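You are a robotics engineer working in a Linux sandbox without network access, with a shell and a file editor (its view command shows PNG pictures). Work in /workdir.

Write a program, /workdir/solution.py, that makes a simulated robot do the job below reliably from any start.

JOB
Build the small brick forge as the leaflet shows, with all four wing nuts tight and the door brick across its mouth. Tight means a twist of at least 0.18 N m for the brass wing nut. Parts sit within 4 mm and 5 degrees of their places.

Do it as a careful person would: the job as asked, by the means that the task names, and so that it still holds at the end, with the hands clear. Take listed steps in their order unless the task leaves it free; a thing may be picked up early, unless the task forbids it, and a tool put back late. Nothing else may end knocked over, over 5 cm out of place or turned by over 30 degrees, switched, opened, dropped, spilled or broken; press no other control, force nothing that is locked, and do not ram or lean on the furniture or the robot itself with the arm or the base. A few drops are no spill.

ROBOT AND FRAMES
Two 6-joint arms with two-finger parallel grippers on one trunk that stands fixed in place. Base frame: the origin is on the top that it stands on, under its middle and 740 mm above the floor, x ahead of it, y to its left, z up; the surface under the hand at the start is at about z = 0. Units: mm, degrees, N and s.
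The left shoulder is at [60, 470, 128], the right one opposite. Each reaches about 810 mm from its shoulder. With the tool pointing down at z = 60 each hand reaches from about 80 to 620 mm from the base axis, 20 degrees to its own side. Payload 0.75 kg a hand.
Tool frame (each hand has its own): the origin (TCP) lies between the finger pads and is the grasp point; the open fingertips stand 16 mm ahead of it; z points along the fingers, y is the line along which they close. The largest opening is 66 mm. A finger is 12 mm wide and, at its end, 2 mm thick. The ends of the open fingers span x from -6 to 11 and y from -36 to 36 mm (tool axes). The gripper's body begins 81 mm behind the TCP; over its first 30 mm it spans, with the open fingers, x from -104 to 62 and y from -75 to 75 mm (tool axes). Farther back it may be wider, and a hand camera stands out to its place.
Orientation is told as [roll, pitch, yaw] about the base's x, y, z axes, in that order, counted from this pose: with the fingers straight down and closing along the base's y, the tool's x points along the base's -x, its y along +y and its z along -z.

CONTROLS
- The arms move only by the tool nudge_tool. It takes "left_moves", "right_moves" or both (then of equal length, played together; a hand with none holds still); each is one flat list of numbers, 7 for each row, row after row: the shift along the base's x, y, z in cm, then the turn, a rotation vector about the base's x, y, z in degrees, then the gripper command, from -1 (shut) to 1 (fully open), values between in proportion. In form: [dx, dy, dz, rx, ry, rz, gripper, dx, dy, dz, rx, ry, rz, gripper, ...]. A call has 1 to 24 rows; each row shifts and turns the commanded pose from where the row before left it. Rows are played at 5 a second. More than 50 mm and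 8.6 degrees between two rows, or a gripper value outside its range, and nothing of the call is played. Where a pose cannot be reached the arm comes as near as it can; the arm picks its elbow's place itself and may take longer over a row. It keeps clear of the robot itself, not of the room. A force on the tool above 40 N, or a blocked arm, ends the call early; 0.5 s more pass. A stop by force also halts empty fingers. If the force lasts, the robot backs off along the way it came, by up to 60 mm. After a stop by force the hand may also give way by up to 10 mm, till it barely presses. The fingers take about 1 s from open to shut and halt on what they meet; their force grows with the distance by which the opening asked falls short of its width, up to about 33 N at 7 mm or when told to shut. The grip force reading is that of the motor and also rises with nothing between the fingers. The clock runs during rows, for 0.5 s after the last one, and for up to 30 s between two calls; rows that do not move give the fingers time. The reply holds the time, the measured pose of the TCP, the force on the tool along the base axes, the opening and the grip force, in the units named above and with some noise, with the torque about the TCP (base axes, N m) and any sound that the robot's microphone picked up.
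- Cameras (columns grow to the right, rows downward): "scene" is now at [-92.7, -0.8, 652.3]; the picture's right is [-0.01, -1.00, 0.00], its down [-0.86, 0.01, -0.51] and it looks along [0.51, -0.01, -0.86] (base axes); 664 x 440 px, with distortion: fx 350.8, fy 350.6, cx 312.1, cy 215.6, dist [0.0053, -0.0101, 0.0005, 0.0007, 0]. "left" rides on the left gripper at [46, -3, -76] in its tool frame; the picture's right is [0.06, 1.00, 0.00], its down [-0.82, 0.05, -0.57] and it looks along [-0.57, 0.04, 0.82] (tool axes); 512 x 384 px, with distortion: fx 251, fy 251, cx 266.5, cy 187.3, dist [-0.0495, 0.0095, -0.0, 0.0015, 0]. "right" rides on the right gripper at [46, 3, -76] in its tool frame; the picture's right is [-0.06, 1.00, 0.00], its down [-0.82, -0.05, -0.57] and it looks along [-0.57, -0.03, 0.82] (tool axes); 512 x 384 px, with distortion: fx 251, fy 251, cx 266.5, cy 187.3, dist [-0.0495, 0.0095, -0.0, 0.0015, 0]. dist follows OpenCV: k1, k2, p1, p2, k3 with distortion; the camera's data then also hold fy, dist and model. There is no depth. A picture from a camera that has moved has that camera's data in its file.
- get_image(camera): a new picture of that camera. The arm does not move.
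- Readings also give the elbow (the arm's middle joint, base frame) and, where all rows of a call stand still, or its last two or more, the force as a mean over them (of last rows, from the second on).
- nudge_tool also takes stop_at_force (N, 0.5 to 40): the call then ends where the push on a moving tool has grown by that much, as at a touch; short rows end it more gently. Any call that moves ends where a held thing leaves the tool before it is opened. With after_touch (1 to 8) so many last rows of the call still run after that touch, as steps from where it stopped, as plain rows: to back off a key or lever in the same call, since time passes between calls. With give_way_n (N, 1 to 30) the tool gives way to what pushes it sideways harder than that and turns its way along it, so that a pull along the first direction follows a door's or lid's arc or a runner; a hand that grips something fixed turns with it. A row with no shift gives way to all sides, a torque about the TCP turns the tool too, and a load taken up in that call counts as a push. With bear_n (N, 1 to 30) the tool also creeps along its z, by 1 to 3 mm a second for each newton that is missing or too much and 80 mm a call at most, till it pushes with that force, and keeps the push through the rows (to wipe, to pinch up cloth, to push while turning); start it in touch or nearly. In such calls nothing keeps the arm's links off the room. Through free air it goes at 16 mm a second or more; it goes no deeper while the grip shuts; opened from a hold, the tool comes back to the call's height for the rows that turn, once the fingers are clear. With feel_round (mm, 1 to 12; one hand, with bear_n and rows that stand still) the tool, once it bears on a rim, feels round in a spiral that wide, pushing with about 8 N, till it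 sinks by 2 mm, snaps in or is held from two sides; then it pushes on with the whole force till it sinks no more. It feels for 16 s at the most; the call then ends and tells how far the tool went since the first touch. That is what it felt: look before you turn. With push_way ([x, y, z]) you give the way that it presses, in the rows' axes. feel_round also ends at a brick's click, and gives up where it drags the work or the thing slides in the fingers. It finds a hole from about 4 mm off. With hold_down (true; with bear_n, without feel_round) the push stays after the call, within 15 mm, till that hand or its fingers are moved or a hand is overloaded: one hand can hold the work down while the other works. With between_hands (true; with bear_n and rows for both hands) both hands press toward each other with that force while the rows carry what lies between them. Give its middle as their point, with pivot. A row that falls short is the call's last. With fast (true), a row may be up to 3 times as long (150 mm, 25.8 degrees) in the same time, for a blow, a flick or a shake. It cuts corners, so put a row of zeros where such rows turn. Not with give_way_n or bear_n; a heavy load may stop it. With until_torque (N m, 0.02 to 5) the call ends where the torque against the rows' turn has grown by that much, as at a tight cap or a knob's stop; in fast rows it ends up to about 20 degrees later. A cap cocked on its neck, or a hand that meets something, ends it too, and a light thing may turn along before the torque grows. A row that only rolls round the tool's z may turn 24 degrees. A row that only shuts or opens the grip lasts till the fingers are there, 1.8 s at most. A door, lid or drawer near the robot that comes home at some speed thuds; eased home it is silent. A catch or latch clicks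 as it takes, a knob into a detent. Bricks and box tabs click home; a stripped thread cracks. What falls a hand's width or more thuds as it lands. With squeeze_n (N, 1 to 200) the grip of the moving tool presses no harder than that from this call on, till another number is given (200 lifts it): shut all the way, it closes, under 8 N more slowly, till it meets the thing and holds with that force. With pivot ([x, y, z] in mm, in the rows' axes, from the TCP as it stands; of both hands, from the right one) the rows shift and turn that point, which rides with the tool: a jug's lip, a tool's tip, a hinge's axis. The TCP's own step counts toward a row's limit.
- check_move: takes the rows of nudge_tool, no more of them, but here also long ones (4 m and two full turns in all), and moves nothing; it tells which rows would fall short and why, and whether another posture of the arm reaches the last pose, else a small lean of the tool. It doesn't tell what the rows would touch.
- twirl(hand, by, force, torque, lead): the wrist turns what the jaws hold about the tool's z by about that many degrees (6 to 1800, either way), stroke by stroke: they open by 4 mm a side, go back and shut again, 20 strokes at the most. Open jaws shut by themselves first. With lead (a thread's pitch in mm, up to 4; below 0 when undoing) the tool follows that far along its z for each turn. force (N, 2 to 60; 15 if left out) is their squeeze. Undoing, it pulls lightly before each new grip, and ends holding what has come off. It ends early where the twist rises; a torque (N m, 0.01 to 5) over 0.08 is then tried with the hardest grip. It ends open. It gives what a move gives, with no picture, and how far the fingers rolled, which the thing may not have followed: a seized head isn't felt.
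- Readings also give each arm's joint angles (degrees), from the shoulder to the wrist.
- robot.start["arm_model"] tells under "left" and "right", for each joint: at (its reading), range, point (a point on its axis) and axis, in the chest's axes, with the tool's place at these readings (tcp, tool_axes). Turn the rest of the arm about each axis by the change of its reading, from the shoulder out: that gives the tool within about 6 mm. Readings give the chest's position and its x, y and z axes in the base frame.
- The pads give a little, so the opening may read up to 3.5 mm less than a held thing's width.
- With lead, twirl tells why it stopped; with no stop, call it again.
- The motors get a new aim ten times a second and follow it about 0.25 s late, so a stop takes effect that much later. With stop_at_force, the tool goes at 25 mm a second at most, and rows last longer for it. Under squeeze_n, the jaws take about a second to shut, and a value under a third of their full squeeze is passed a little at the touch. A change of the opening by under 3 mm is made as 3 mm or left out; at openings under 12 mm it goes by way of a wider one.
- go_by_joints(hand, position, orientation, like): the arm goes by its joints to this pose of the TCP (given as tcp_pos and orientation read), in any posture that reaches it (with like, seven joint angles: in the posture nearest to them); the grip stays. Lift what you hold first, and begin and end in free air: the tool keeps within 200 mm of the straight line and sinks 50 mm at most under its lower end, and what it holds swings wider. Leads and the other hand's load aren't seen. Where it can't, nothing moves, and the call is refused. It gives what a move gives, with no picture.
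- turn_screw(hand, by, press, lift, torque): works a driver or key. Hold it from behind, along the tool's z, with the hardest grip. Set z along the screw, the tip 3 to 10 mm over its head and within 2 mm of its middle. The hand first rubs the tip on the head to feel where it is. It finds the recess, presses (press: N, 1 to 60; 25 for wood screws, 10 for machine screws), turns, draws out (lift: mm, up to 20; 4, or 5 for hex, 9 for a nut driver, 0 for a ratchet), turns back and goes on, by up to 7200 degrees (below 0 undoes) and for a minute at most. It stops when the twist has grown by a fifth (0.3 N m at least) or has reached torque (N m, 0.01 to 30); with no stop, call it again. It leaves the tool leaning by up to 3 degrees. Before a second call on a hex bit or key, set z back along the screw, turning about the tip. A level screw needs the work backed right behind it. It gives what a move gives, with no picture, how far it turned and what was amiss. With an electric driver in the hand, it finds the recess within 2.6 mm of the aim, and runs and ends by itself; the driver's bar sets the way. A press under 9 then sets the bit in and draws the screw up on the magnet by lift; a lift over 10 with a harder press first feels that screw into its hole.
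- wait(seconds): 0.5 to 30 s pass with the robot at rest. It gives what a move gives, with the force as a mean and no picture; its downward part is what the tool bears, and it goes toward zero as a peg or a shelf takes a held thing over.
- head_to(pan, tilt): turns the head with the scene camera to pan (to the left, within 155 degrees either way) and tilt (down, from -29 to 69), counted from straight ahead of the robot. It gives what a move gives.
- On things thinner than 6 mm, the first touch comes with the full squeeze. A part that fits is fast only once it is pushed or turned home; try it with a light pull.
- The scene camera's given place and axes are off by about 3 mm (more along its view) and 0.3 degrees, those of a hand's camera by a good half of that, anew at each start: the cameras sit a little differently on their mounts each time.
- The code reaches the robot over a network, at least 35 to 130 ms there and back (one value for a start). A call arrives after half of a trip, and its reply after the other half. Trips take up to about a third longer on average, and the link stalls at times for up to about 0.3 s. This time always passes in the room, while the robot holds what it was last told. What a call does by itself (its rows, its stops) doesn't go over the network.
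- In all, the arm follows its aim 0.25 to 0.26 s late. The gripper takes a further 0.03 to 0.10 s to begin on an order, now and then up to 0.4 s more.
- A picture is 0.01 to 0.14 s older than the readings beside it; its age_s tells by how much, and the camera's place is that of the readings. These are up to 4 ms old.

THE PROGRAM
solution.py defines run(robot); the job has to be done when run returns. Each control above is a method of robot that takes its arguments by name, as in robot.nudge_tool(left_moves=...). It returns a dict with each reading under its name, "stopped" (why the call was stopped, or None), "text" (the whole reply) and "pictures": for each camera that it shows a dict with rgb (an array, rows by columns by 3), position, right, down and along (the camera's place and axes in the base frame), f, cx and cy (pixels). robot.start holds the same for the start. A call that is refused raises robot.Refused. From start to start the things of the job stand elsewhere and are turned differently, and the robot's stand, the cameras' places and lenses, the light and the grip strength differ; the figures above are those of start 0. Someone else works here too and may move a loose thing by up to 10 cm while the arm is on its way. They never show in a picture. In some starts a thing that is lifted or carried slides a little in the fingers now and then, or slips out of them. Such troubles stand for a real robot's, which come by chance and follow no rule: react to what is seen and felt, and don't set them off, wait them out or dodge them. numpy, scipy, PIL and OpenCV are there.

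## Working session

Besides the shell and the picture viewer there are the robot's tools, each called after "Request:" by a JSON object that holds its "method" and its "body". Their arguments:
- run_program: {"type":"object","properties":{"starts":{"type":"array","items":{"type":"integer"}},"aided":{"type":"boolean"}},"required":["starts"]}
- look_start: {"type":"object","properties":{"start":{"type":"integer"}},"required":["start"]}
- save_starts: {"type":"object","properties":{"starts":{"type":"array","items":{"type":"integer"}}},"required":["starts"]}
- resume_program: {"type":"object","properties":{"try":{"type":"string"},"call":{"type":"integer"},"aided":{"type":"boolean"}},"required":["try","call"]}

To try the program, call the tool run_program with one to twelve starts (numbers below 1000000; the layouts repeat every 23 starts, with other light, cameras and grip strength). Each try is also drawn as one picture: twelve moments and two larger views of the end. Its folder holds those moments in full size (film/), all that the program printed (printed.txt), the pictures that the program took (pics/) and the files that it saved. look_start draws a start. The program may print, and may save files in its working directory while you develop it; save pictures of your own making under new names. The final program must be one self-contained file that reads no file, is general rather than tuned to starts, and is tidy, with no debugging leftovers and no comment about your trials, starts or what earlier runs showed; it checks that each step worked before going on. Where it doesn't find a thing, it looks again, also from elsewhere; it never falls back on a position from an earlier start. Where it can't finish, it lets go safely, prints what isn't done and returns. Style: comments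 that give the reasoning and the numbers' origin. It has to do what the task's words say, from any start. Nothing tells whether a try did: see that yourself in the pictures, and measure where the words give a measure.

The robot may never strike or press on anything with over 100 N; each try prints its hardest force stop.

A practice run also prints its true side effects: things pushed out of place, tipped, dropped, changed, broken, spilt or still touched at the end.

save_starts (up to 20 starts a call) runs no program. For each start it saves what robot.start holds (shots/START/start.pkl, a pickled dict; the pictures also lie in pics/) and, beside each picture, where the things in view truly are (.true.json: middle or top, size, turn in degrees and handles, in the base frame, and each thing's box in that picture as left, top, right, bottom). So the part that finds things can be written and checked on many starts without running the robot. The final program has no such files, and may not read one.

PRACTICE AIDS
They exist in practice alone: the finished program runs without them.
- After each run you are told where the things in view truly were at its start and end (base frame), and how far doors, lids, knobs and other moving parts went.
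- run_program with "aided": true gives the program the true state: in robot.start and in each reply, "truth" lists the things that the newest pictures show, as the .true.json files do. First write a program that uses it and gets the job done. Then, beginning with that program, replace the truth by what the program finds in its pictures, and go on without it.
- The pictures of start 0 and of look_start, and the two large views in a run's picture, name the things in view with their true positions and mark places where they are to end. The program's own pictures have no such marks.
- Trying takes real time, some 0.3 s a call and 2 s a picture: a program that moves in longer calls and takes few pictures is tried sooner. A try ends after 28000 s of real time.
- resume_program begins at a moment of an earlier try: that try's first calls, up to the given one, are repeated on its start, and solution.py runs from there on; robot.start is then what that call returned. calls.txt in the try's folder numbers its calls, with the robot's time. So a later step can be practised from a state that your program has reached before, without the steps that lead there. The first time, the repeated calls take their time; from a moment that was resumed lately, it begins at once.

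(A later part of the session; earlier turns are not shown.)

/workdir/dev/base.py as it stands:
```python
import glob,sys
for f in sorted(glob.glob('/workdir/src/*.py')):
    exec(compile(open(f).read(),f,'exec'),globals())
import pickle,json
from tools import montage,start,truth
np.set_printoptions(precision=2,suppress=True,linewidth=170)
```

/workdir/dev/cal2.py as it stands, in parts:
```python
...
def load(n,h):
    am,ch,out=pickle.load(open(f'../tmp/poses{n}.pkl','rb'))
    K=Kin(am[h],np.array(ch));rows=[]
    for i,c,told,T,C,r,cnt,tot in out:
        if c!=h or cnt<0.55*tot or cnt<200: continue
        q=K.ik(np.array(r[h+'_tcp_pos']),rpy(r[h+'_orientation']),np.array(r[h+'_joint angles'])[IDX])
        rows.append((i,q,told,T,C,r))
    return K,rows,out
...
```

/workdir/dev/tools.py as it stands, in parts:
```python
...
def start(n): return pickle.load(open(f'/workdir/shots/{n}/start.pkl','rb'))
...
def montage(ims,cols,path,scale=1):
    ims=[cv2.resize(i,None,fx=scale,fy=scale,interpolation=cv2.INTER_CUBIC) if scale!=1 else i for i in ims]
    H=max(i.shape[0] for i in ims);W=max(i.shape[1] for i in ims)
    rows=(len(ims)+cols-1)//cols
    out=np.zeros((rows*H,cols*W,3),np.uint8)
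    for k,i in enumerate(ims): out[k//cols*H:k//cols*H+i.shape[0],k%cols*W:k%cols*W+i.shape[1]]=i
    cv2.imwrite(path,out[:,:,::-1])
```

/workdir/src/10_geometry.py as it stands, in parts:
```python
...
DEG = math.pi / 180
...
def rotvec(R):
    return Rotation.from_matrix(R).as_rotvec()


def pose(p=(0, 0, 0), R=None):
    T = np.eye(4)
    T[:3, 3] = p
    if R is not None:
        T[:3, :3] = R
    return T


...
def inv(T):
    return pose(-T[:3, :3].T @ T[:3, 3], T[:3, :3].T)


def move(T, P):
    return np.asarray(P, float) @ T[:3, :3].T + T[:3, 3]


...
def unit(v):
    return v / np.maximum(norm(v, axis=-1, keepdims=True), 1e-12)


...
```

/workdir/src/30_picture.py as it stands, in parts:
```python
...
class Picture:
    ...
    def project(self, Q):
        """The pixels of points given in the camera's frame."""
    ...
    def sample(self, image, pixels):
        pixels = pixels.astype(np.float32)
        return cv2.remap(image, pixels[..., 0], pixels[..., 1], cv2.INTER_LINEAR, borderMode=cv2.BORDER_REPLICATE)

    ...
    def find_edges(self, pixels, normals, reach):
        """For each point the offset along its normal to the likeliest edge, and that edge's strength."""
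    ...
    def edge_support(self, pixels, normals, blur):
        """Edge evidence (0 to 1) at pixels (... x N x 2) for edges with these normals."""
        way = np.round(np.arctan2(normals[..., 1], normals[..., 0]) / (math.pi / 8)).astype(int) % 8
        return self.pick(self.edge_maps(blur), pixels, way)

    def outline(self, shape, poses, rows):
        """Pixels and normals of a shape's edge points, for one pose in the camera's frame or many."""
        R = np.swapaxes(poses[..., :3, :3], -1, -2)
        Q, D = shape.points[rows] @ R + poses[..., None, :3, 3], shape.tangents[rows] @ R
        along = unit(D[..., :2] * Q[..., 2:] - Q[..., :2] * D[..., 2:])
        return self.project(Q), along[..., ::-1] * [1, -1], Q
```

```bash
cd /workdir; cut -c1-260 runs/008_start7/notes.txt | head -150
```

```text
[0 0s] survey
[1 3s]   follow 1 42  lag [ 1.4 -0.1 -1.9] at [228.6 540.1 271.9] bias [-0.9  0.5  0.1  0.  -0.  -1. ] F [3.9, 1.2, 3.7] w 66.1
[2 8s]   follow 1 42  lag [ 1.8 -0.8 -7.2] at [ 228.2 -539.2  277.2] bias [ 1.3  0.2  1.2  0.  -1.3  1.1] F [4.1, -1.3, 4.7] w 66.1
[4 9s]   look scene   cpu 0.1
[6 11s]   look scene   cpu 0.0
[8 12s]   look scene   cpu 0.1
[8 12s]   found [('base@[334.9  26.5   0. ]/1', 0.96), ('leaflet@[538.5  -8.    0. ]/-3', 0.69)] cpu 0.5
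[8 12s]   found [('short brick@[365.  203.2  16. ]/124', 0.97), ('wall brick@[193.8 329.5  16. ]/178', 0.96), ('wall brick@[335.7 491.9  16. ]/97', 0.95), ('wall brick@[232.6 191.5  16. ]/23', 0.92), ('wall brick@[143.7  11.9  16. ]/-105', 0.9), ('door brick@[
[8 12s]   found [('short brick@[617.8 329.6  16. ]/-114', 0.88)] cpu 0.5
[8 12s]   found [('holder@[429.7 415.9   0. ]/1', 0.69)] cpu 0.5
[8 12s] calibrate
[8 12s]   view left [280. 330.   0.] 215
[9 21s]     follow 1 42  lag [0.8 3.  2.7] at [253.2 370.9 212.4] bias [-0.7 -0.7  0.4  0.4 -0.7 -0.6] F [0.2, -0.5, 4.0] w 66.1
[10 21s]     look left corr [1.9 1.8 2.3] 3.6 base:0.90 wall b:0.98(0.6,0.1) roof b:0.99 wall b:0.95(0.6,0.2) wall b:1.00(1.0,0.1) short :0.91 strap:0.81 door b:0.97(0.8,0.2) strap:0.97 burner:1.00 cpu 0.6
[10 21s]   view left [420. 200.   0.] 215
[11 23s]     follow 1 42  lag [1.6 1.3 3.4] at [395.8 244.4 211.6] bias [-0.7 -0.8 -0.1  1.  -0.4 -0.8] F [-5.8, 5.4, -3.1] w 66.1
[12 23s]     look left corr [-2.9 -3.6  2.1] 0.2 base:0.94 wall b:0.74(0.6,0.1) burner:1.00 door b:0.98 short :0.94(0.5,0.1) short :0.61(1.2,0.6) wall b:0.84 roof b:0.93 strap:0.82 strap:1.00 cpu 0.2
[12 23s]   view left [260. 110.   0.] 215
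[13 25s]     follow 1 42  lag [ 1.1  0.8 -3. ] at [257.  160.2 218.1] bias [-0.4 -0.4  0.   0.9 -0.4 -0.7] F [5.4, -7.8, 2.9] w 66.1
[14 25s]     look left corr [ 0.2  0.4 -0.3] 0.1 base:0.94 roof b:0.72 roof b:0.99 wall b:1.00 wall b:0.92 burner:1.00 strap:0.89 strap:0.89 short :1.00 cpu 0.1
[14 25s]   view right [ 280. -330.    0.] 215
[15 30s]     follow 1 42  lag [ 1.8 -0.5 -5. ] at [228.2 540.5 275. ] bias [-0.8  0.3  0.5  0.8 -0.6 -0.7] F [4.9, 1.3, 3.1] w 66.1
[16 32s]     follow 1 42  lag [ 3.4 -1.   4.6] at [ 225.1 -328.5  210.8] bias [ 1.   0.3  0.4 -0.5 -0.9  0.7] F [-0.2, -0.4, 3.3] w 66.1
[17 32s]     look right corr [ 0.2 -0.4 -0.9] 2.4 burner:0.96 roof b:0.59 strap:0.90 strap:0.88 roof b:0.99 base:0.56 cpu 0.5
[17 32s]   view right [ 420. -200.    0.] 215
[18 35s]     follow 1 42  lag [ 3.6 -4.4  2.6] at [ 365.  -199.   212.8] bias [ 0.2  0.1  0.1 -0.6 -0.6 -0. ] F [-6.3, -6.1, -3.8] w 66.1
[19 35s]     look right corr [ 0.5 -1.3  1.1] 0.1 base:0.80 roof b:0.95 strap:0.82 strap:0.85 burner:0.89 cpu 0.2
[19 35s]   view right [ 260. -110.    0.] 215
[20 37s]     follow 1 42  lag [-0.1 -1.4  1.1] at [ 214.6 -132.7  214.3] bias [ 0.2  0.1 -0.1 -0.6 -0.   0.4] F [3.9, 8.9, 1.1] w 66.1
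[21 37s]     look right corr [-0.6 -0.6  0.5] 0.2 base:0.90 wall b:0.89 strap:0.75 roof b:0.93 door b:0.71 roof b:0.70 short :0.44 wall b:0.78 cpu 0.1
[22 38s] CHECKPOINT step 0 call 22
[22 38s] step 0
[22 38s]   carry wall brick@[231.9 190.7  16. ]/23 Goal(<[334.6  85.2  54. ] y1 t0> True)
[22 38s]     route [1.1,Stop(left <[243.8 195.6  23.9] y23 t172> o56 d0),Goal(<[334.6  85.2  54. ] y1 t0> True),Stop(left <[347.5  85.5  61.9] y1 t172> o45 d7)] cpu 0.5
[22 38s]     pick wall brick@[231.9 190.7  16. ]/23 Stop(left <[243.8 195.6  23.9] y23 t172> o56 d0)
[23 42s]       follow 1 42  lag [ 1.8  2.1 -7.7] at [ 228.2 -542.1  277.7] bias [ 1.5  0.2  1.4 -1.  -1.3  1.2] F [4.2, -1.3, 3.4] w 66.1
[25 49s]       follow 1 42  lag [ 3.9 -3.2  5.7] at [239.9 198.9  68.2] bias [-0.5 -0.7  0.5  1.  -1.7 -1.1] F [0.1, -0.9, 4.4] w 56.0
[26 49s]       look left corr [ 0.7 -0.3 -0.6] 0.3 base:0.51 wall b:0.61 wall b:0.88 wall b:1.00(0.6,0.1) cpu 0.1
[27 51s]       follow 2 14  lag [-1.3 -0.9  0.4] at [244.5 196.5  53.5] bias [-0.7 -0.7  0.4  0.9 -1.5 -1.1] F [1.3, -1.5, 3.5] w 56.0
[27 51s]       settle [-1.3 -0.9  0.4  0.   0.1 -0.2] -> [-1.34 -0.92  0.43  0.02  0.05 -0.22] 0 calls
[28 52s]       follow 3 10 contact lag [ 2.8 -0.7  0.2] at [240.4 196.3  25.7] bias [-0.7 -0.7  0.4  0.9 -1.5 -1.1] F [-0.7, 1.5, 3.3] w 56.0
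[30 54s]       settle [ 2.8 -0.7 -1.8 -0.1 -0.2  0.3] -> [ 0.88  1.3  -0.53  0.55  0.03  0.26] 2 calls
[31 56s]       opening (0,) 35.4 33.3
[32 57s]       follow 3 14  lag [ 1.6 -1.6  1. ] at [240.9 196.8  51.4] bias [-0.4 -0.2  0.1  1.4 -1.5 -1.6] F [-0.3, 0.3, -7.3] w 35.4
[33 57s]       look left corr [ 0.6 -0.7  1.1] 0.1 base:0.58 wall b:0.50 wall b*:0.81(1.6,0.7) cpu 0.2
[33 57s]     place Goal(<[334.6  85.1  54. ] y1 t0> True) Stop(left <[347.5  85.5  61.9] y1 t172> o45 d7)
[34 62s]       follow 6 30  lag [-4.   2.1  8.5] at [351.2  83.5 180.8] bias [-0.4 -2.   1.2  1.4 -2.  -0.1] F [7.8, -13.6, 1.9] w 35.4
[35 62s]       look left corr [ 1.1 -2.  -0.5] 0.2 base:0.99 short :0.98 roof b:0.89 wall b:1.00 wall b*:0.95(0.7,0.1) cpu 0.1
[35 62s]       thread_in left . 109.99421218710326
[36 63s]         follow 1 10  lag [-2.2 -1.3 -0.5] at [348.6  87.3 175.5] bias [-0.3 -2.   1.2  0.7 -1.9 -0.1] F [7.5, -12.2, 1.4] w 35.4
[37 63s]         look left corr [ 0.4 -0.9 -0. ] 0.3 base:0.96 short :0.99 roof b:0.87 wall b:1.00 wall b*:0.96 cpu 0.2
[42 69s]         settle [-3.4 -0.6 -0.2 -0.7  0.9  0.4] -> [ 0.01  0.06 -0.67 -0.35  0.3   0.15] 5 calls
[43 70s]         follow 1 6 contact lag [-0.3 -0.5 -4.6] at [346.6  85.5 168.7] bias [-0.  -2.   1.2  0.3 -2.  -0.1] F [-2.3, 2.8, -0.4] w 35.4
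[44 70s]         look left corr [ 0.5 -0.9  0.1] 0.2 base:0.97 short :0.99 roof b:0.88 wall b:1.00 wall b*:0.97 cpu 0.1
[45 72s]         follow 1 6 contact lag [ 0.7 -0.9 -1. ] at [346.2  85.8 174.8] bias [-0.  -2.   1.2  0.3 -2.  -0.1] F [4.6, -7.9, -2.1] w 35.4
[46 73s]         follow 1 10  lag [ 0.4 -0.7 -0.8] at [345.6  86.7 175.9] bias [ 0.1 -1.8  1.   0.  -2.  -0. ] F [6.8, -12.1, 1.2] w 35.4
[47 73s]         look left corr [ 0.4 -1.  -0.1] 0.2 base:0.96 short :0.99 roof b:0.92 wall b*:0.96 cpu 0.1
[47 73s]         settle [-0.3  0.3 -0.7 -0.2  0.4  0.2] -> [-0.28  0.3  -0.7  -0.18  0.39  0.17] 0 calls
[48 75s]         follow 1 6 contact lag [-0.  -0.7 -0.8] at [346.4  85.5 164.9] bias [ 0.1 -1.8  1.   0.  -2.  -0. ] F [-7.0, 9.7, -5.0] w 35.4
[49 79s]       follow 8 9 contact lag [ 0.1 -0.7 -3.1] at [345.9  86.5  73.2] bias [ 0.1 -1.8  1.   0.  -2.  -0. ] F [-0.8, -1.0, 3.0] w 35.4
[50 81s]       follow 1 9 contact lag [ 0.3  0.6 -4. ] at [345.1  86.6  71. ] bias [ 0.1 -1.8  1.   0.  -2.  -0. ] F [-2.1, 3.1, 0.2] w 35.4
[50 81s]       let_go left 45.0 <[334.6  85.2  54. ] y1 t0>
[51 82s]         opening (np.float64(45.0),) 45.2 0.0
[52 84s]       follow 4 14  lag [ 1.1 -1.6 -2.2] at [344.   88.3 118.1] bias [ 0.1 -1.2  0.5  0.4 -1.9 -0.4] F [1.6, -0.9, -5.2] w 45.2
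[53 84s]     look left corr [ 0.6 -0.7 -0. ] 0.2 base:0.81 short :0.99 wall b:0.88 wall b:0.98(1.1,0.4) cpu 0.1
[54 85s] CHECKPOINT step 1 call 54
[54 85s] step 1
[54 85s]   carry wall brick@[143.1  11.3  16. ]/-105 Goal(<[336.6 -32.8  54. ] y1 t0> True)
[54 85s]     route [1.1,Stop(right <[139.9  -1.1  23.9] y-105 t172> o56 d0),Goal(<[336.6 -32.8  54. ] y1 t0> True),Stop(right <[349.4 -32.6  61.9] y1 t172> o45 d7)] cpu 0.5
[54 85s]     pick wall brick@[143.1  11.3  16. ]/-105 Stop(right <[139.9  -1.1  23.9] y-105 t172> o56 d0)
[56 94s]       follow 6 42  lag [ 0.4 -1.5 -2.9] at [229.6 541.5 272.9] bias [ 0.1  0.6 -0.1  0.4 -0.2 -0.4] F [3.8, 1.9, 5.1] w 45.2
[58 100s]       follow 4 42  lag [11.8  5.8 10.7] at [128.1  -6.9  63.2] bias [ 1.5  0.4 -1.2 -1.   0.1  0.7] F [0.5, 1.2, 3.2] w 56.0
[59 100s]       look right corr [ 2.3 -1.5 -0.4] 0.3 base:0.92 wall b:0.99(0.6,0.0) cpu 0.1
[60 102s]       follow 2 14  lag [ 9.  -2.9 -0.8] at [130.3   1.7  54.7] bias [ 0.4  0.1 -0.6 -1.1 -0.3  0.6] F [-2.0, -10.4, 1.1] w 56.0
[61 103s]       settle [ 9.  -2.9 -0.8  0.  -0.1 -1. ] -> [-0.85  0.7   0.82  0.39 -0.18  0.2 ] 1 calls
[62 105s]       follow 3 10 contact lag [1.6 2.8 0.1] at [137.6  -4.   25.8] bias [ 0.5  0.1 -0.6 -1.1  0.   0.6] F [-0.3, 0.6, 3.6] w 56.0
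[64 107s]       settle [ 1.6  2.8 -1.9  0.2  0.2 -0.4] -> [-0.55  0.6   0.28 -0.46  0.47 -0.11] 2 calls
[65 108s]       opening (0,) 35.4 32.1
[66 110s]       follow 3 14  lag [ 0.3 -1.6  1.1] at [139.3   0.4  53.4] bias [ 0.5 -0.3 -0.8 -0.9 -0.2  0.5] F [0.9, 2.3, -6.4] w 35.4
[67 110s]       look right corr [ 0.1 -1.  -0.2] 0.1 base:0.89 wall b*:1.00(0.6,0.6) cpu 0.2
[67 110s]     place Goal(<[336.5 -32.8  53.9] y1 t0> True) Stop(right <[349.4 -32.6  61.9] y1 t172> o45 d7)
[69 117s]         !! nudge_tool None ['right hand out of reach, approached as far as the arm can: row 1 (row 1: the arm is stretched; short by 6.0 mm and 2.0 degrees)']
[69 117s]       follow 8 30  lag [  0.1  -3.7 -70.5] at [350.  -28.5 260.6] bias [ 0.5 -3.   3.   0.6 -3.   2.7] F [-2.9, -3.9, -1.5] w 35.4
[70 117s]       look right corr [ 1.9 -1.5  0.6] 0.1 roof b:0.91 short :0.91 wall b:1.00 base:0.84 wall b:0.73 door b:1.00 strap:0.90 wall b*:0.95(1.6,1.9) cpu 0.1
[70 117s]       thread_in right . 110.04570200781407
[71 118s]           !! nudge_tool None ['right hand out of reach, approached as far as the arm can: row 1 (row 1: the arm is stretched; short by 8.0 mm and 0.0 degrees)']
[72 119s]         follow 8 10  lag [ -1.2  -3.3 -61.6] at [351.6 -28.8 238.7] bias [-0.5 -3.   3.   3.  -3.   2.7] F [4.7, 9.8, 0.3] w 35.4
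[73 119s]         look right corr [ 2.1 -0.   0. ] 0.1 roof b:0.94 short :0.90 wall b:0.99 base:0.87 wall b:0.77 door b:1.00 strap:0.92 wall b*:0.97 cpu 0.1
[81 128s]         settle [ -4.1  -2.8 -61.    0.9   1.9   0.4] -> [  0.     1.58 -57.54   0.52   0.33   0.4 ] 8 calls
[82 129s]           !! nudge_tool None ['right hand out of reach, approached as far as the arm can: row 3 (row 3: the arm is stretched; short by 5.0 mm and 0.0 degrees)']
[82 129s]         follow 1 6 contact lag [  3.3   5.2 -83.9] at [352.1 -30.6 249.5] bias [-0.6 -3.   3.   3.  -3.   3. ] F [-3.0, -4.6, -2.3] w 35.4
[83 129s]         look right corr [ 2.  -0.1 -0.5] 0.1 roof b:0.91 wall b:0.99 short :0.94 base:0.84 wall b:0.64 strap:0.88 door b:1.00 wall b*:0.93 cpu 0.1
[84 131s]           !! nudge_tool None ['right hand out of reach, approached as far as the arm can: row 2 (row 2: the arm is stretched; short by 6.0 mm and 0.0 degrees)']
[84 131s]         follow 1 6 contact lag [ 1.1 -0.9  2.9] at [352.5 -30.8 251.1] bias [-0.6 -3.   3.   3.  -3.   3. ] F [-1.0, -0.7, -2.0] w 35.4
[85 134s]         follow 7 10  lag [ 4.   1.4 15.4] at [346.7 -33.2 161.6] bias [-0.6 -3.   0.1  2.5 -1.4  1.6] F [10.8, 15.3, 3.3] w 35.4
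[86 134s]         look right corr [2.5 0.  0.1] 0.1 roof b:0.89 wall b:0.97 short :0.85 base:0.84 wall b*:0.96 cpu 0.1
[94 143s]         settle [ 1.7  1.2 14.9  0.5 -1.   1.2] -> [ 0.59 -2.14 -1.7  -0.48 -0.37  0.05] 8 calls
[95 144s]         follow 1 6 contact lag [-0.6 -0.2 -5.8] at [351.2 -28.9 171.6] bias [-0.6 -3.   0.8  2.3 -2.   1.6] F [-8.5, -11.5, 4.9] w 35.4
[96 144s]         look right corr [ 2.4 -0.   0.4] 0.2 roof b:0.90 wall b:0.99 base:0.92 short :0.85 wall b*:0.99(0.1,0.5) cpu 0.1
[97 146s]         follow 1 6 contact lag [ 0.7 -0.8  4.3] at [352.7 -28.5 172.7] bias [-0.6 -3.   0.8  2.3 -2.   1.6] F [9.3, 15.7, 1.5] w 35.4
[98 148s]         follow 1 10  lag [-0.3  1.   3.8] at [350.6 -32.9 173.1] bias [-0.6 -3.   0.2  2.5 -1.6  1.6] F [8.3, 13.3, 1.3] w 35.4
[99 148s]         look right corr [2.1 0.1 0.2] 0.2 roof b:0.94 wall b:0.97 base:0.91 short :0.90 wall b*:0.96 cpu 0.1
[107 156s]         settle [-2.5  0.7  3.6  0.1  0.   0.6] -> [ 0.15 -0.24  0.78 -0.31  0.    0.19] 8 calls
[108 157s]         follow 1 6 contact lag [ 0.  -0.4 -6. ] at [350.5 -30.7 171.9] bias [-0.6 -3.   0.2  2.7 -1.7  1.3] F [-7.3, -11.5, 0.7] w 35.4
[109 157s]         look right corr [2.1 0.1 0.1] 0.1 roof b:0.94 wall b:0.99 short :0.89 base:0.92 wall b*:0.96(0.4,0.7) cpu 0.1
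[110 159s]         follow 1 6 contact lag [ 1.2 -1.1  2.5] at [351.2 -29.8 174.5] bias [-0.6 -3.   0.2  2.7 -1.7  1.3] F [2.5, 4.9, -4.0] w 35.4
[111 161s]         follow 1 10  lag [-1.2 -1.7  1.7] at [351.4 -30.1 175. ] bias [-0.5 -3.   0.9  2.5 -1.8  1.3] F [9.0, 14.9, 0.8] w 35.4
[112 161s]         look right corr [2.  0.2 0.2] 0.1 roof b:0.92 wall b:0.95 base:0.89 short :0.87 wall b*:0.95 cpu 0.1
[120 169s]         settle [-3.2 -2.   1.5 -0.2 -0.1 -0.1] -> [-0.33 -0.52  3.59  0.08 -0.24 -0.12] 8 calls
[121 171s]         follow 1 6 contact lag [ 0.4 -0.4 -6. ] at [350.4 -30.4 171.7] bias [-0.5 -3.   0.9  2.8 -2.   1.1] F [-7.4, -12.2, 4.8] w 35.4
[122 171s]         look right corr [ 2.3 -0.2  0.3] 0.2 roof b:0.91 wall b:0.97 base:0.89 short :0.88 wall b*:0.90(0.2,0.7) cpu 0.1
[123 173s]         follow 1 6 contact lag [ 1.8 -0.9  4.9] at [350.7 -30.1 172.1] bias [-0.5 -3.   0.9  2.8 -2.   1.1] F [6.4, 10.4, -1.7] w 35.4
[124 174s]         follow 1 10  lag [ 2.3 -0.9  5.9] at [347.6 -31.1 170.9] bias [-0.6 -3.   0.1  2.4 -1.5  1.3] F [9.6, 15.0, 1.9] w 35.4
[125 174s]         look right corr [ 2.1 -0.1  0.5] 0.1 roof b:0.95 wall b:0.97 base:0.88 short :0.85 wall b*:0.91 cpu 0.1
[133 182s]         settle [ 0.6 -0.6  5.6  0.1 -0.3 -0.4] -> [ 0.5  -0.31 -2.32 -0.1   0.06 -0.09] 8 calls
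[134 184s]         follow 1 6 contact lag [-0.8 -1.3 -6.3] at [351.  -29.3 172.4] bias [-0.6 -3.   0.1  2.5 -2.1  1.5] F [-4.8, -7.5, 2.5] w 35.4
[135 184s]         look right corr [2.1 0.3 0.2] 0.1 roof b:0.96 wall b:0.97 base:0.92 short :0.84 wall b*:0.94 cpu 0.2
[136 186s]         follow 1 6 contact lag [ 0.  -2.6 -0.1] at [352.9 -26.9 177.7] bias [-0.6 -3.   0.1  2.5 -2.1  1.5] F [8.1, 12.8, 1.2] w 35.4
[137 187s]         follow 1 10  lag [-0.2 -1.8  2.3] at [350.  -30.1 174.6] bias [-0.7 -3.  -0.2  2.4 -1.4  1.1] F [9.4, 15.7, 2.3] w 35.4
[138 187s]         look right corr [2.4 0.1 0.1] 0.1 roof b:0.97 wall b:0.96 base:0.89 short :0.89 wall b*:0.91 cpu 0.1
[146 195s]         settle [-2.6 -2.1  2.2 -0.4 -0.   0.2] -> [-0.45 -1.61 -2.23 -0.12 -0.39 -0.04] 8 calls
[147 197s]         follow 1 6 contact lag [-0.7 -1.2 -5.9] at [351.7 -28.3 171.7] bias [-0.7 -2.8  0.1  2.5 -1.8  1.4] F [-6.6, -9.5, 2.0] w 35.4
[148 197s]         look right corr [2.1 0.3 0.1] 0.1 roof b:0.95 wall b:0.97 base:0.90 short :0.93 wall b*:0.96 cpu 0.2
[149 199s]         follow 1 6 contact lag [-0.3 -1.1  2.2] at [353.8 -27.3 174.6] bias [-0.7 -2.8  0.1  2.5 -1.8  1.4] F [4.1, 8.1, -0.7] w 35.4
[149 199s]         TROUBLE the wall brick does not go in
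[149 199s]   recover the wall brick does not go in
[149 199s] Traceback (most recent call last):
  File "solution.py", line 1596, in step
    elif self.carry(thing, goal):
         ~~~~~~~~~~^^^^^^^^^^^^^
  File "solution.py", line 1653, in g
    try: return f(self, *a, **k)
                ~^^^^^^^^^^^^^^^
  File "solution.py", line 1572, in carry
    self.place(end._replace(T=base.T @ local) if end.final else end, place)
    ~~~~~~~~~~^^^^^^^^^^^^^^^^^^^^^^^^^^^^^^^^^^^^^^^^^^^^^^^^^^^^^^^^^^^^^
  File "solution.py", line 1653, in g
    try: return f(self, *a, **k)
                ~^^^^^^^^^^^^^^^
  File "solution.py", line 1524, in place
    self.thread_in(arm, tool, goal.gate)
    ~~~~~~~~~~~~~~^^^^^^^^^^^^^^^^^^^^^^
  File "solution.py", line 1653, in g
    try: return f(self, *a, **k)
                ~^^^^^^^^^^^^^^^
  File "solution.py", line 1552, in thread_in
    raise Trouble(f"the {thing.kind.name} does not go in")
<run_path>.Trouble: the wall brick does not go in

During handling of the above exception, another exception occurred:
```

```bash
cd /workdir/dev; python3 - <<'E'
from base import *
for n in (3,6):
    L=pickle.load(open(f'../runs/007_start{n}/log.pkl','rb'));last=L[0][2];rows={'left':[],'right':[]}
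    for name,k,r in L:
        if 'left_tcp_pos' in r: last=r
        for s in rows:
            if s in r.get('pictures',{}):
                T=pose(last[s+'_tcp_pos'],Rotation.from_euler('xyz',last[s+'_orientation'],degrees=True).as_matrix()@np.diag([-1.,1,-1]))
                C=Picture(r['pictures'][s]).told;rows[s].append((T,C))
    print(list(r.keys()))
    for s in rows:
        M=np.array([(inv(T)@C)[:3,3] for T,C in rows[s]]);print(s,'mount mean',M.mean(0),'std',M.std(0))
        A=np.vstack([np.c_[T[:3,:3],np.eye(3)] for T,C in rows[s]]);b=np.concatenate([C[:3,3]-T[:3,3] for T,C in rows[s]])
        x=np.linalg.lstsq(A,b,rcond=None)[0];print('  tool part',x[:3],'base part',x[3:],'rms',(A@x-b).std())
        R0=(inv(rows[s][0][0])@rows[s][0][1])[:3,:3]
        W=np.array([rotvec((inv(T)@C)[:3,:3]@R0.T)/DEG for T,C in rows[s]]);print('  rot std',W.std(0))
        A=np.vstack([np.c_[np.eye(3),T[:3,:3].T] for T,C in rows[s]]);x=np.linalg.lstsq(A,W.ravel(),rcond=None)[0];print('  rot tool',x[:3],'base',x[3:],(A@x-W.ravel()).std())
E
```

```text
['stopped', 'text', 'time_s', 'left_tcp_pos', 'left_orientation', 'left_contact_force', 'left_mean force', 'left_wrist_torque', 'left_width', 'left_grasp_force', 'left_joint angles', 'left_elbow', 'right_tcp_pos', 'right_orientation', 'right_contact_force', 'right_mean force', 'right_wrist_torque', 'right_width', 'right_grasp_force', 'right_joint angles', 'right_elbow', "left joints allow a turn about the tool's z of", 'chest position', 'chest axes', 'head pan, tilt', 'truth', 'pictures']
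left mount mean [ 46.22  -3.18 -75.9 ] std [0.43 0.36 0.23]
  tool part [ 46.46  -2.71 -76.18] base part [ 0.27 -0.67 -0.33] rms 0.16634173792875823
  rot std [0.04 0.04 0.04]
  rot tool [ 0.04  0.02 -0.02] base [ 0.    0.01 -0.01] 0.03630192137538457
right mount mean [ 45.77   2.51 -75.72] std [0.73 1.05 0.25]
  tool part [ 46.45   2.76 -75.86] base part [ 1.4   0.38 -0.32] rms 0.14767794920671068
  rot std [0.04 0.03 0.03]
  rot tool [ 0.03 -0.04  0.03] base [-0.    0.02 -0.01] 0.032390087294542305
['stopped', 'text', 'time_s', 'left_tcp_pos', 'left_orientation', 'left_contact_force', 'left_mean force', 'left_wrist_torque', 'left_width', 'left_grasp_force', 'left_joint angles', 'left_elbow', 'right_tcp_pos', 'right_orientation', 'right_contact_force', 'right_mean force', 'right_wrist_torque', 'right_width', 'right_grasp_force', 'right_joint angles', 'right_elbow', "left joints allow a turn about the tool's z of", 'chest position', 'chest axes', 'head pan, tilt', 'truth', 'pictures']
left mount mean [ 46.26  -2.57 -75.94] std [0.3  0.22 0.18]
  tool part [ 46.41  -2.82 -75.84] base part [0.24 0.38 0.07] rms 0.14072174415397376
  rot std [0.05 0.05 0.04]
  rot tool [ 0.08  0.11 -0.04] base [ 0.05 -0.07 -0.07] 0.031653961110864555
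right mount mean [ 46.46   3.19 -75.73] std [0.72 0.37 0.19]
  tool part [ 46.46   2.74 -76.01] base part [-0.64  0.66 -0.27] rms 0.13888948035116735
  rot std [0.08 0.05 0.04]
  rot tool [ 0.06  0.1  -0.14] base [ 0.05 -0.07 -0.1 ] 0.03649290480785769
```

```bash
cd /workdir/dev; cat fin2.py | head -20; python3 - <<'E'
from base import *
ims=[]
for n in range(12):
  for s in ('left','right'):
    p=Picture(start(n)['pictures'][s]);st=start(n)
    T=pose(st[s+'_tcp_pos'],Rotation.from_euler('xyz',st[s+'_orientation'],degrees=True).as_matrix()@np.diag([-1.,1,-1]))
    M=inv(T)@p.told;print(n,s,M[:3,3],(rotvec(M[:3,:3])/DEG),p.f,p.centre) if n<4 else 0
    M[:3,3]=(46.46,-2.75 if s=='left' else 2.75,-76)
    for sg in (1,-1):
        # resample about the fingertip in the plane x=6 of the tool
        yy,zz=np.meshgrid(np.arange(-8,8,.125),np.arange(-10,6,.125))
        P=np.stack([6+0*yy,sg*33+yy,16-zz-4],-1)
        ims.append(p.sample(p.rgb,p.project(move(inv(M),P))));im=ims[-1]=(255*(ims[-1]/255)**.6).astype(np.uint8);im[48,:]=(255,0,0);im[:,64]=(255,0,0)
montage(ims,12,'../tmp/a.png')
E
```

```text
from base import *
out=pickle.load(open('../tmp/fingers.pkl','rb'))
W={40:0,17.1:1,0:2,66:3}
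def tri(obs,s=-1):
    A=[];b=[]
    for w,uv in obs:
        n,h,_,data,M=out[W[w]];p=Picture(data);r=unit(p.rays((np.array(uv)+.5)/1.5-.5)[0]@M[:3,:3].T);N=np.eye(3)-np.outer(r,r)
        A.append(N);b.append(N@(M[:3,3]-[0,s*w/2,0]))
    return np.linalg.lstsq(np.vstack(A),np.concatenate(b),rcond=None)[0].round(1)
for nm,o in dict(A=[(40,(322,197)),(17.1,(365,194)),(0,(395,192)),(66,(275,200))],B=[(40,(327,232)),(17.1,(368,229)),(66,(283,233))],C=[(40,(248,550)),(17.1,(314,553)),(66,(180,552))],
  D=[(40,(140,274)),(17.1,(235,268)),(0,(325,265))],E=[(17.1,(85,270)),(0,(170,264))],E2=[(17.1,(4,365)),(0,(98,335))],Dl=[(40,(77,355)),(17.1,(196,350)),(0,(303,340))],N=[(40,(195,283)),(17.1,(268,280)),(66,(125,288))],K=[(40,(90,412)),(17.1,(205,412)),(0,(306,410))]).items(): print(nm,tri(o))
L=pickle.load(open('../runs/005_start0/log.pkl','rb'))
ims=[(i,list(L[i][2]['pictures'].values())[0]['rgb']) for i in range(3,20) if L[i][2]['pictures']]
print([i for i,_ in ims]);montage([(255*(im/255.)**0.7).astype(np.uint8)[:260] for _,im in ims],4,'../tmp/a.png')
0 left [ 46.02  -2.83 -75.92] [-28.11 -26.47  83.61] [251. 251.] [266.5 187.3]
0 right [ 45.48   3.7  -75.82] [-26.88 -28.5   90.19] [251. 251.] [266.5 187.3]
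1 left [ 46.95  -3.37 -75.93] [-28.08 -26.44  83.62] [251. 251.] [266.5 187.3]
1 right [ 45.65   2.13 -75.64] [-26.84 -28.54  90.13] [251. 251.] [266.5 187.3]
2 left [ 47.    -3.1  -75.83] [-27.95 -26.5   83.63] [251. 251.] [266.5 187.3]
2 right [ 46.43   1.75 -75.84] [-26.7  -28.58  90.24] [251. 251.] [266.5 187.3]
3 left [ 46.39  -3.35 -75.74] [-28.11 -26.44  83.68] [251. 251.] [266.5 187.3]
3 right [ 45.11   3.13 -75.62] [-26.87 -28.47  90.21] [251. 251.] [266.5 187.3]
```

View /workdir/tmp/a.png

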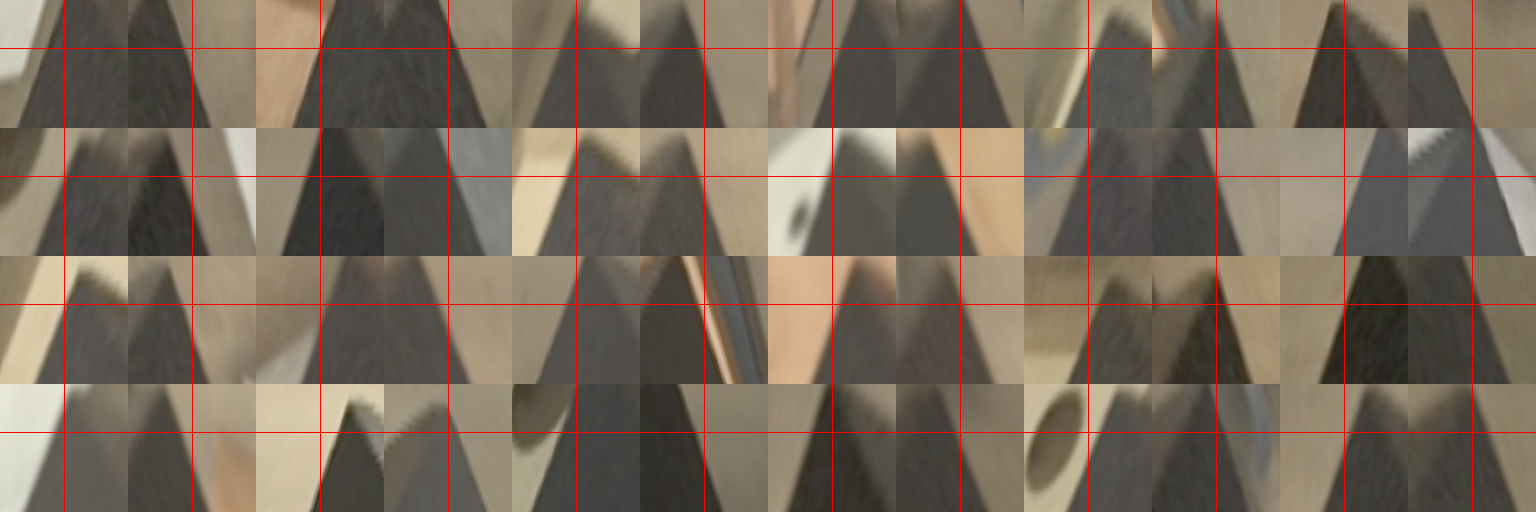

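```bash
cd /workdir/dev; cat > fin3.py <<'E'
from base import *
from scipy.optimize import least_squares
pics=[]
for n in range(26):
  st=start(n)
  for s in ('left','right'):
    p=Picture(st['pictures'][s]);T=pose(st[s+'_tcp_pos'],Rotation.from_euler('xyz',st[s+'_orientation'],degrees=True).as_matrix()@np.diag([-1.,1,-1]))
    M=inv(T)@p.told;M[:3,3]=(46.46,-2.75 if s=='left' else 2.75,-76);pics.append((p,M,st[s+'_width']))
ends=np.array([[(-4.5,-0.7,16),(-30,5,-54)],[(6.7,2.5,16.8),(13.5,27,-33)]],float)
S=np.linspace(.05,.85,20)
class E: pass
def shape(ends):
    e=E();e.points=np.vstack([(a+S[:,None]*(b-a)+Y*33)*[1,s,1] for a,b in ends for s in (1,-1)]);e.tangents=np.vstack([np.tile(unit(b-a)*[1,s,1],(len(S),1)) for a,b in ends for s in (1,-1)]);return e
rng=np.random.default_rng(0);sh=shape(ends);al=slice(None);offs=[]
for p,M,w in pics:
    t=np.zeros(3)
    for sg,bl in ((2,6),(.8,3),(.3,1.5)):
        g=t+rng.normal(size=(1500,3))*sg;Ps=np.tile(M,(1500,1,1));Ps[:,:3,3]+=g;uv,nn,_=p.outline(sh,np.linalg.inv(Ps),al);t=g[p.edge_support(uv,nn,bl).mean(1).argmax()]
    offs.append(t)
offs=np.array(offs);print(offs.mean(0),offs.std(0))
for it,reach in enumerate((4,3,2,2,1.5)):
    sh=shape(ends);obs=[]
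    for (p,M,w),t in zip(pics,offs):
        uv,nn,_=p.outline(sh,inv(pose(t)@M),al);o,s=p.find_edges(uv,nn,reach);obs.append((uv+o[:,None]*nn,nn,np.clip((s-.15)/.4,0,1)))
    e0=ends.copy()
    def res(x):
        en=x[:12].reshape(2,2,3);sh=shape(en);T=x[12:].reshape(-1,3)
        return np.concatenate([((p.project(move(inv(pose(t)@M),sh.points))-uv)*nn).sum(1)*wt for (p,M,w),t,(uv,nn,wt) in zip(pics,T,obs)]+[(en-e0).ravel()*.3,T.ravel()*.2,T.mean(0)*50])
    r=least_squares(res,np.r_[ends.ravel(),offs.ravel()],loss='soft_l1',f_scale=.4,max_nfev=8);ends=r.x[:12].reshape(2,2,3);offs=r.x[12:].reshape(-1,3)
    rr=r.fun[:80*len(pics)].reshape(len(pics),80);print(it,np.median(np.abs(rr)),offs.mean(0),offs.std(0))
print(ends.round(2).tolist());print(np.median(rr,0).reshape(4,-1));print((np.abs(rr)<.8).mean(1));print(offs[0::2].mean(0),offs[1::2].mean(0))
ims=[]
for (p,M,w),t in list(zip(pics,offs))[:4]:
    im=cv2.resize((255*(p.rgb/255)**.6).astype(np.uint8),None,fx=1.5,fy=1.5)
    for u in p.project(move(inv(pose(t)@M),shape(ends).points)): cv2.circle(im,tuple(np.round((u+.5)*1.5-.5).astype(int)),1,(0,255,0),-1)
    ims.append(im)
montage(ims,2,'../tmp/a.png')
E
time python3 fin3.py
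```

```text
[-4.25  0.14  4.55] [1.13 1.24 1.14]
0 0.20251470697261909 [-4.15  0.12  4.44] [1.23 1.21 1.55]
1 0.16221339465895543 [-4.08  0.14  4.37] [1.26 1.23 1.65]
2 0.15289678062099363 [-0.81  0.14  0.96] [1.3  1.26 1.77]
3 0.14852202942325782 [-0.    0.14 -0.02] [1.31 1.26 1.77]
4 0.14788343203964172 [0.   0.14 0.04] [1.29 1.24 1.76]
[[[-0.06, -0.75, 16.27], [-28.12, 6.71, -65.53]], [[7.1, 2.65, 20.24], [17.44, 24.49, -31.09]]]
[[ 0.02  0.03  0.04  0.08  0.04  0.06  0.03  0.03  0.01 -0.01 -0.01 -0.05 -0.05 -0.02 -0.02  0.02  0.    0.    0.01 -0.04]
 [ 0.04  0.05  0.06 -0.02  0.01  0.    0.02 -0.01 -0.01  0.01  0.01  0.01  0.02  0.01  0.02 -0.   -0.01 -0.04  0.   -0.05]
 [-0.01  0.02  0.04  0.04  0.01  0.   -0.02  0.01  0.01 -0.02  0.03  0.05 -0.    0.06 -0.    0.01  0.03 -0.01  0.07  0.  ]
 [ 0.01  0.03  0.07  0.05  0.03  0.01  0.01  0.01  0.01 -0.02 -0.   -0.    0.03 -0.   -0.   -0.01 -0.01  0.01  0.01  0.  ]]
[0.96 1.   0.96 0.97 0.99 0.99 1.   1.   0.99 0.97 1.   0.97 0.49 1.   1.   0.96 0.97 0.97 0.96 1.   0.99 0.99 1.   0.99 0.99 0.99 1.   0.95 0.97 1.   1.   0.99 0.96
 1.   0.99 1.   0.95 1.   0.99 1.   0.99 0.99 0.96 1.   0.97 0.99 1.   0.95 0.99 0.99 0.97 1.  ]
[ 0.19  0.17 -0.23] [-0.19  0.11  0.3 ]
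real	0m17.968s
user	0m21.298s
sys	0m1.563s
```

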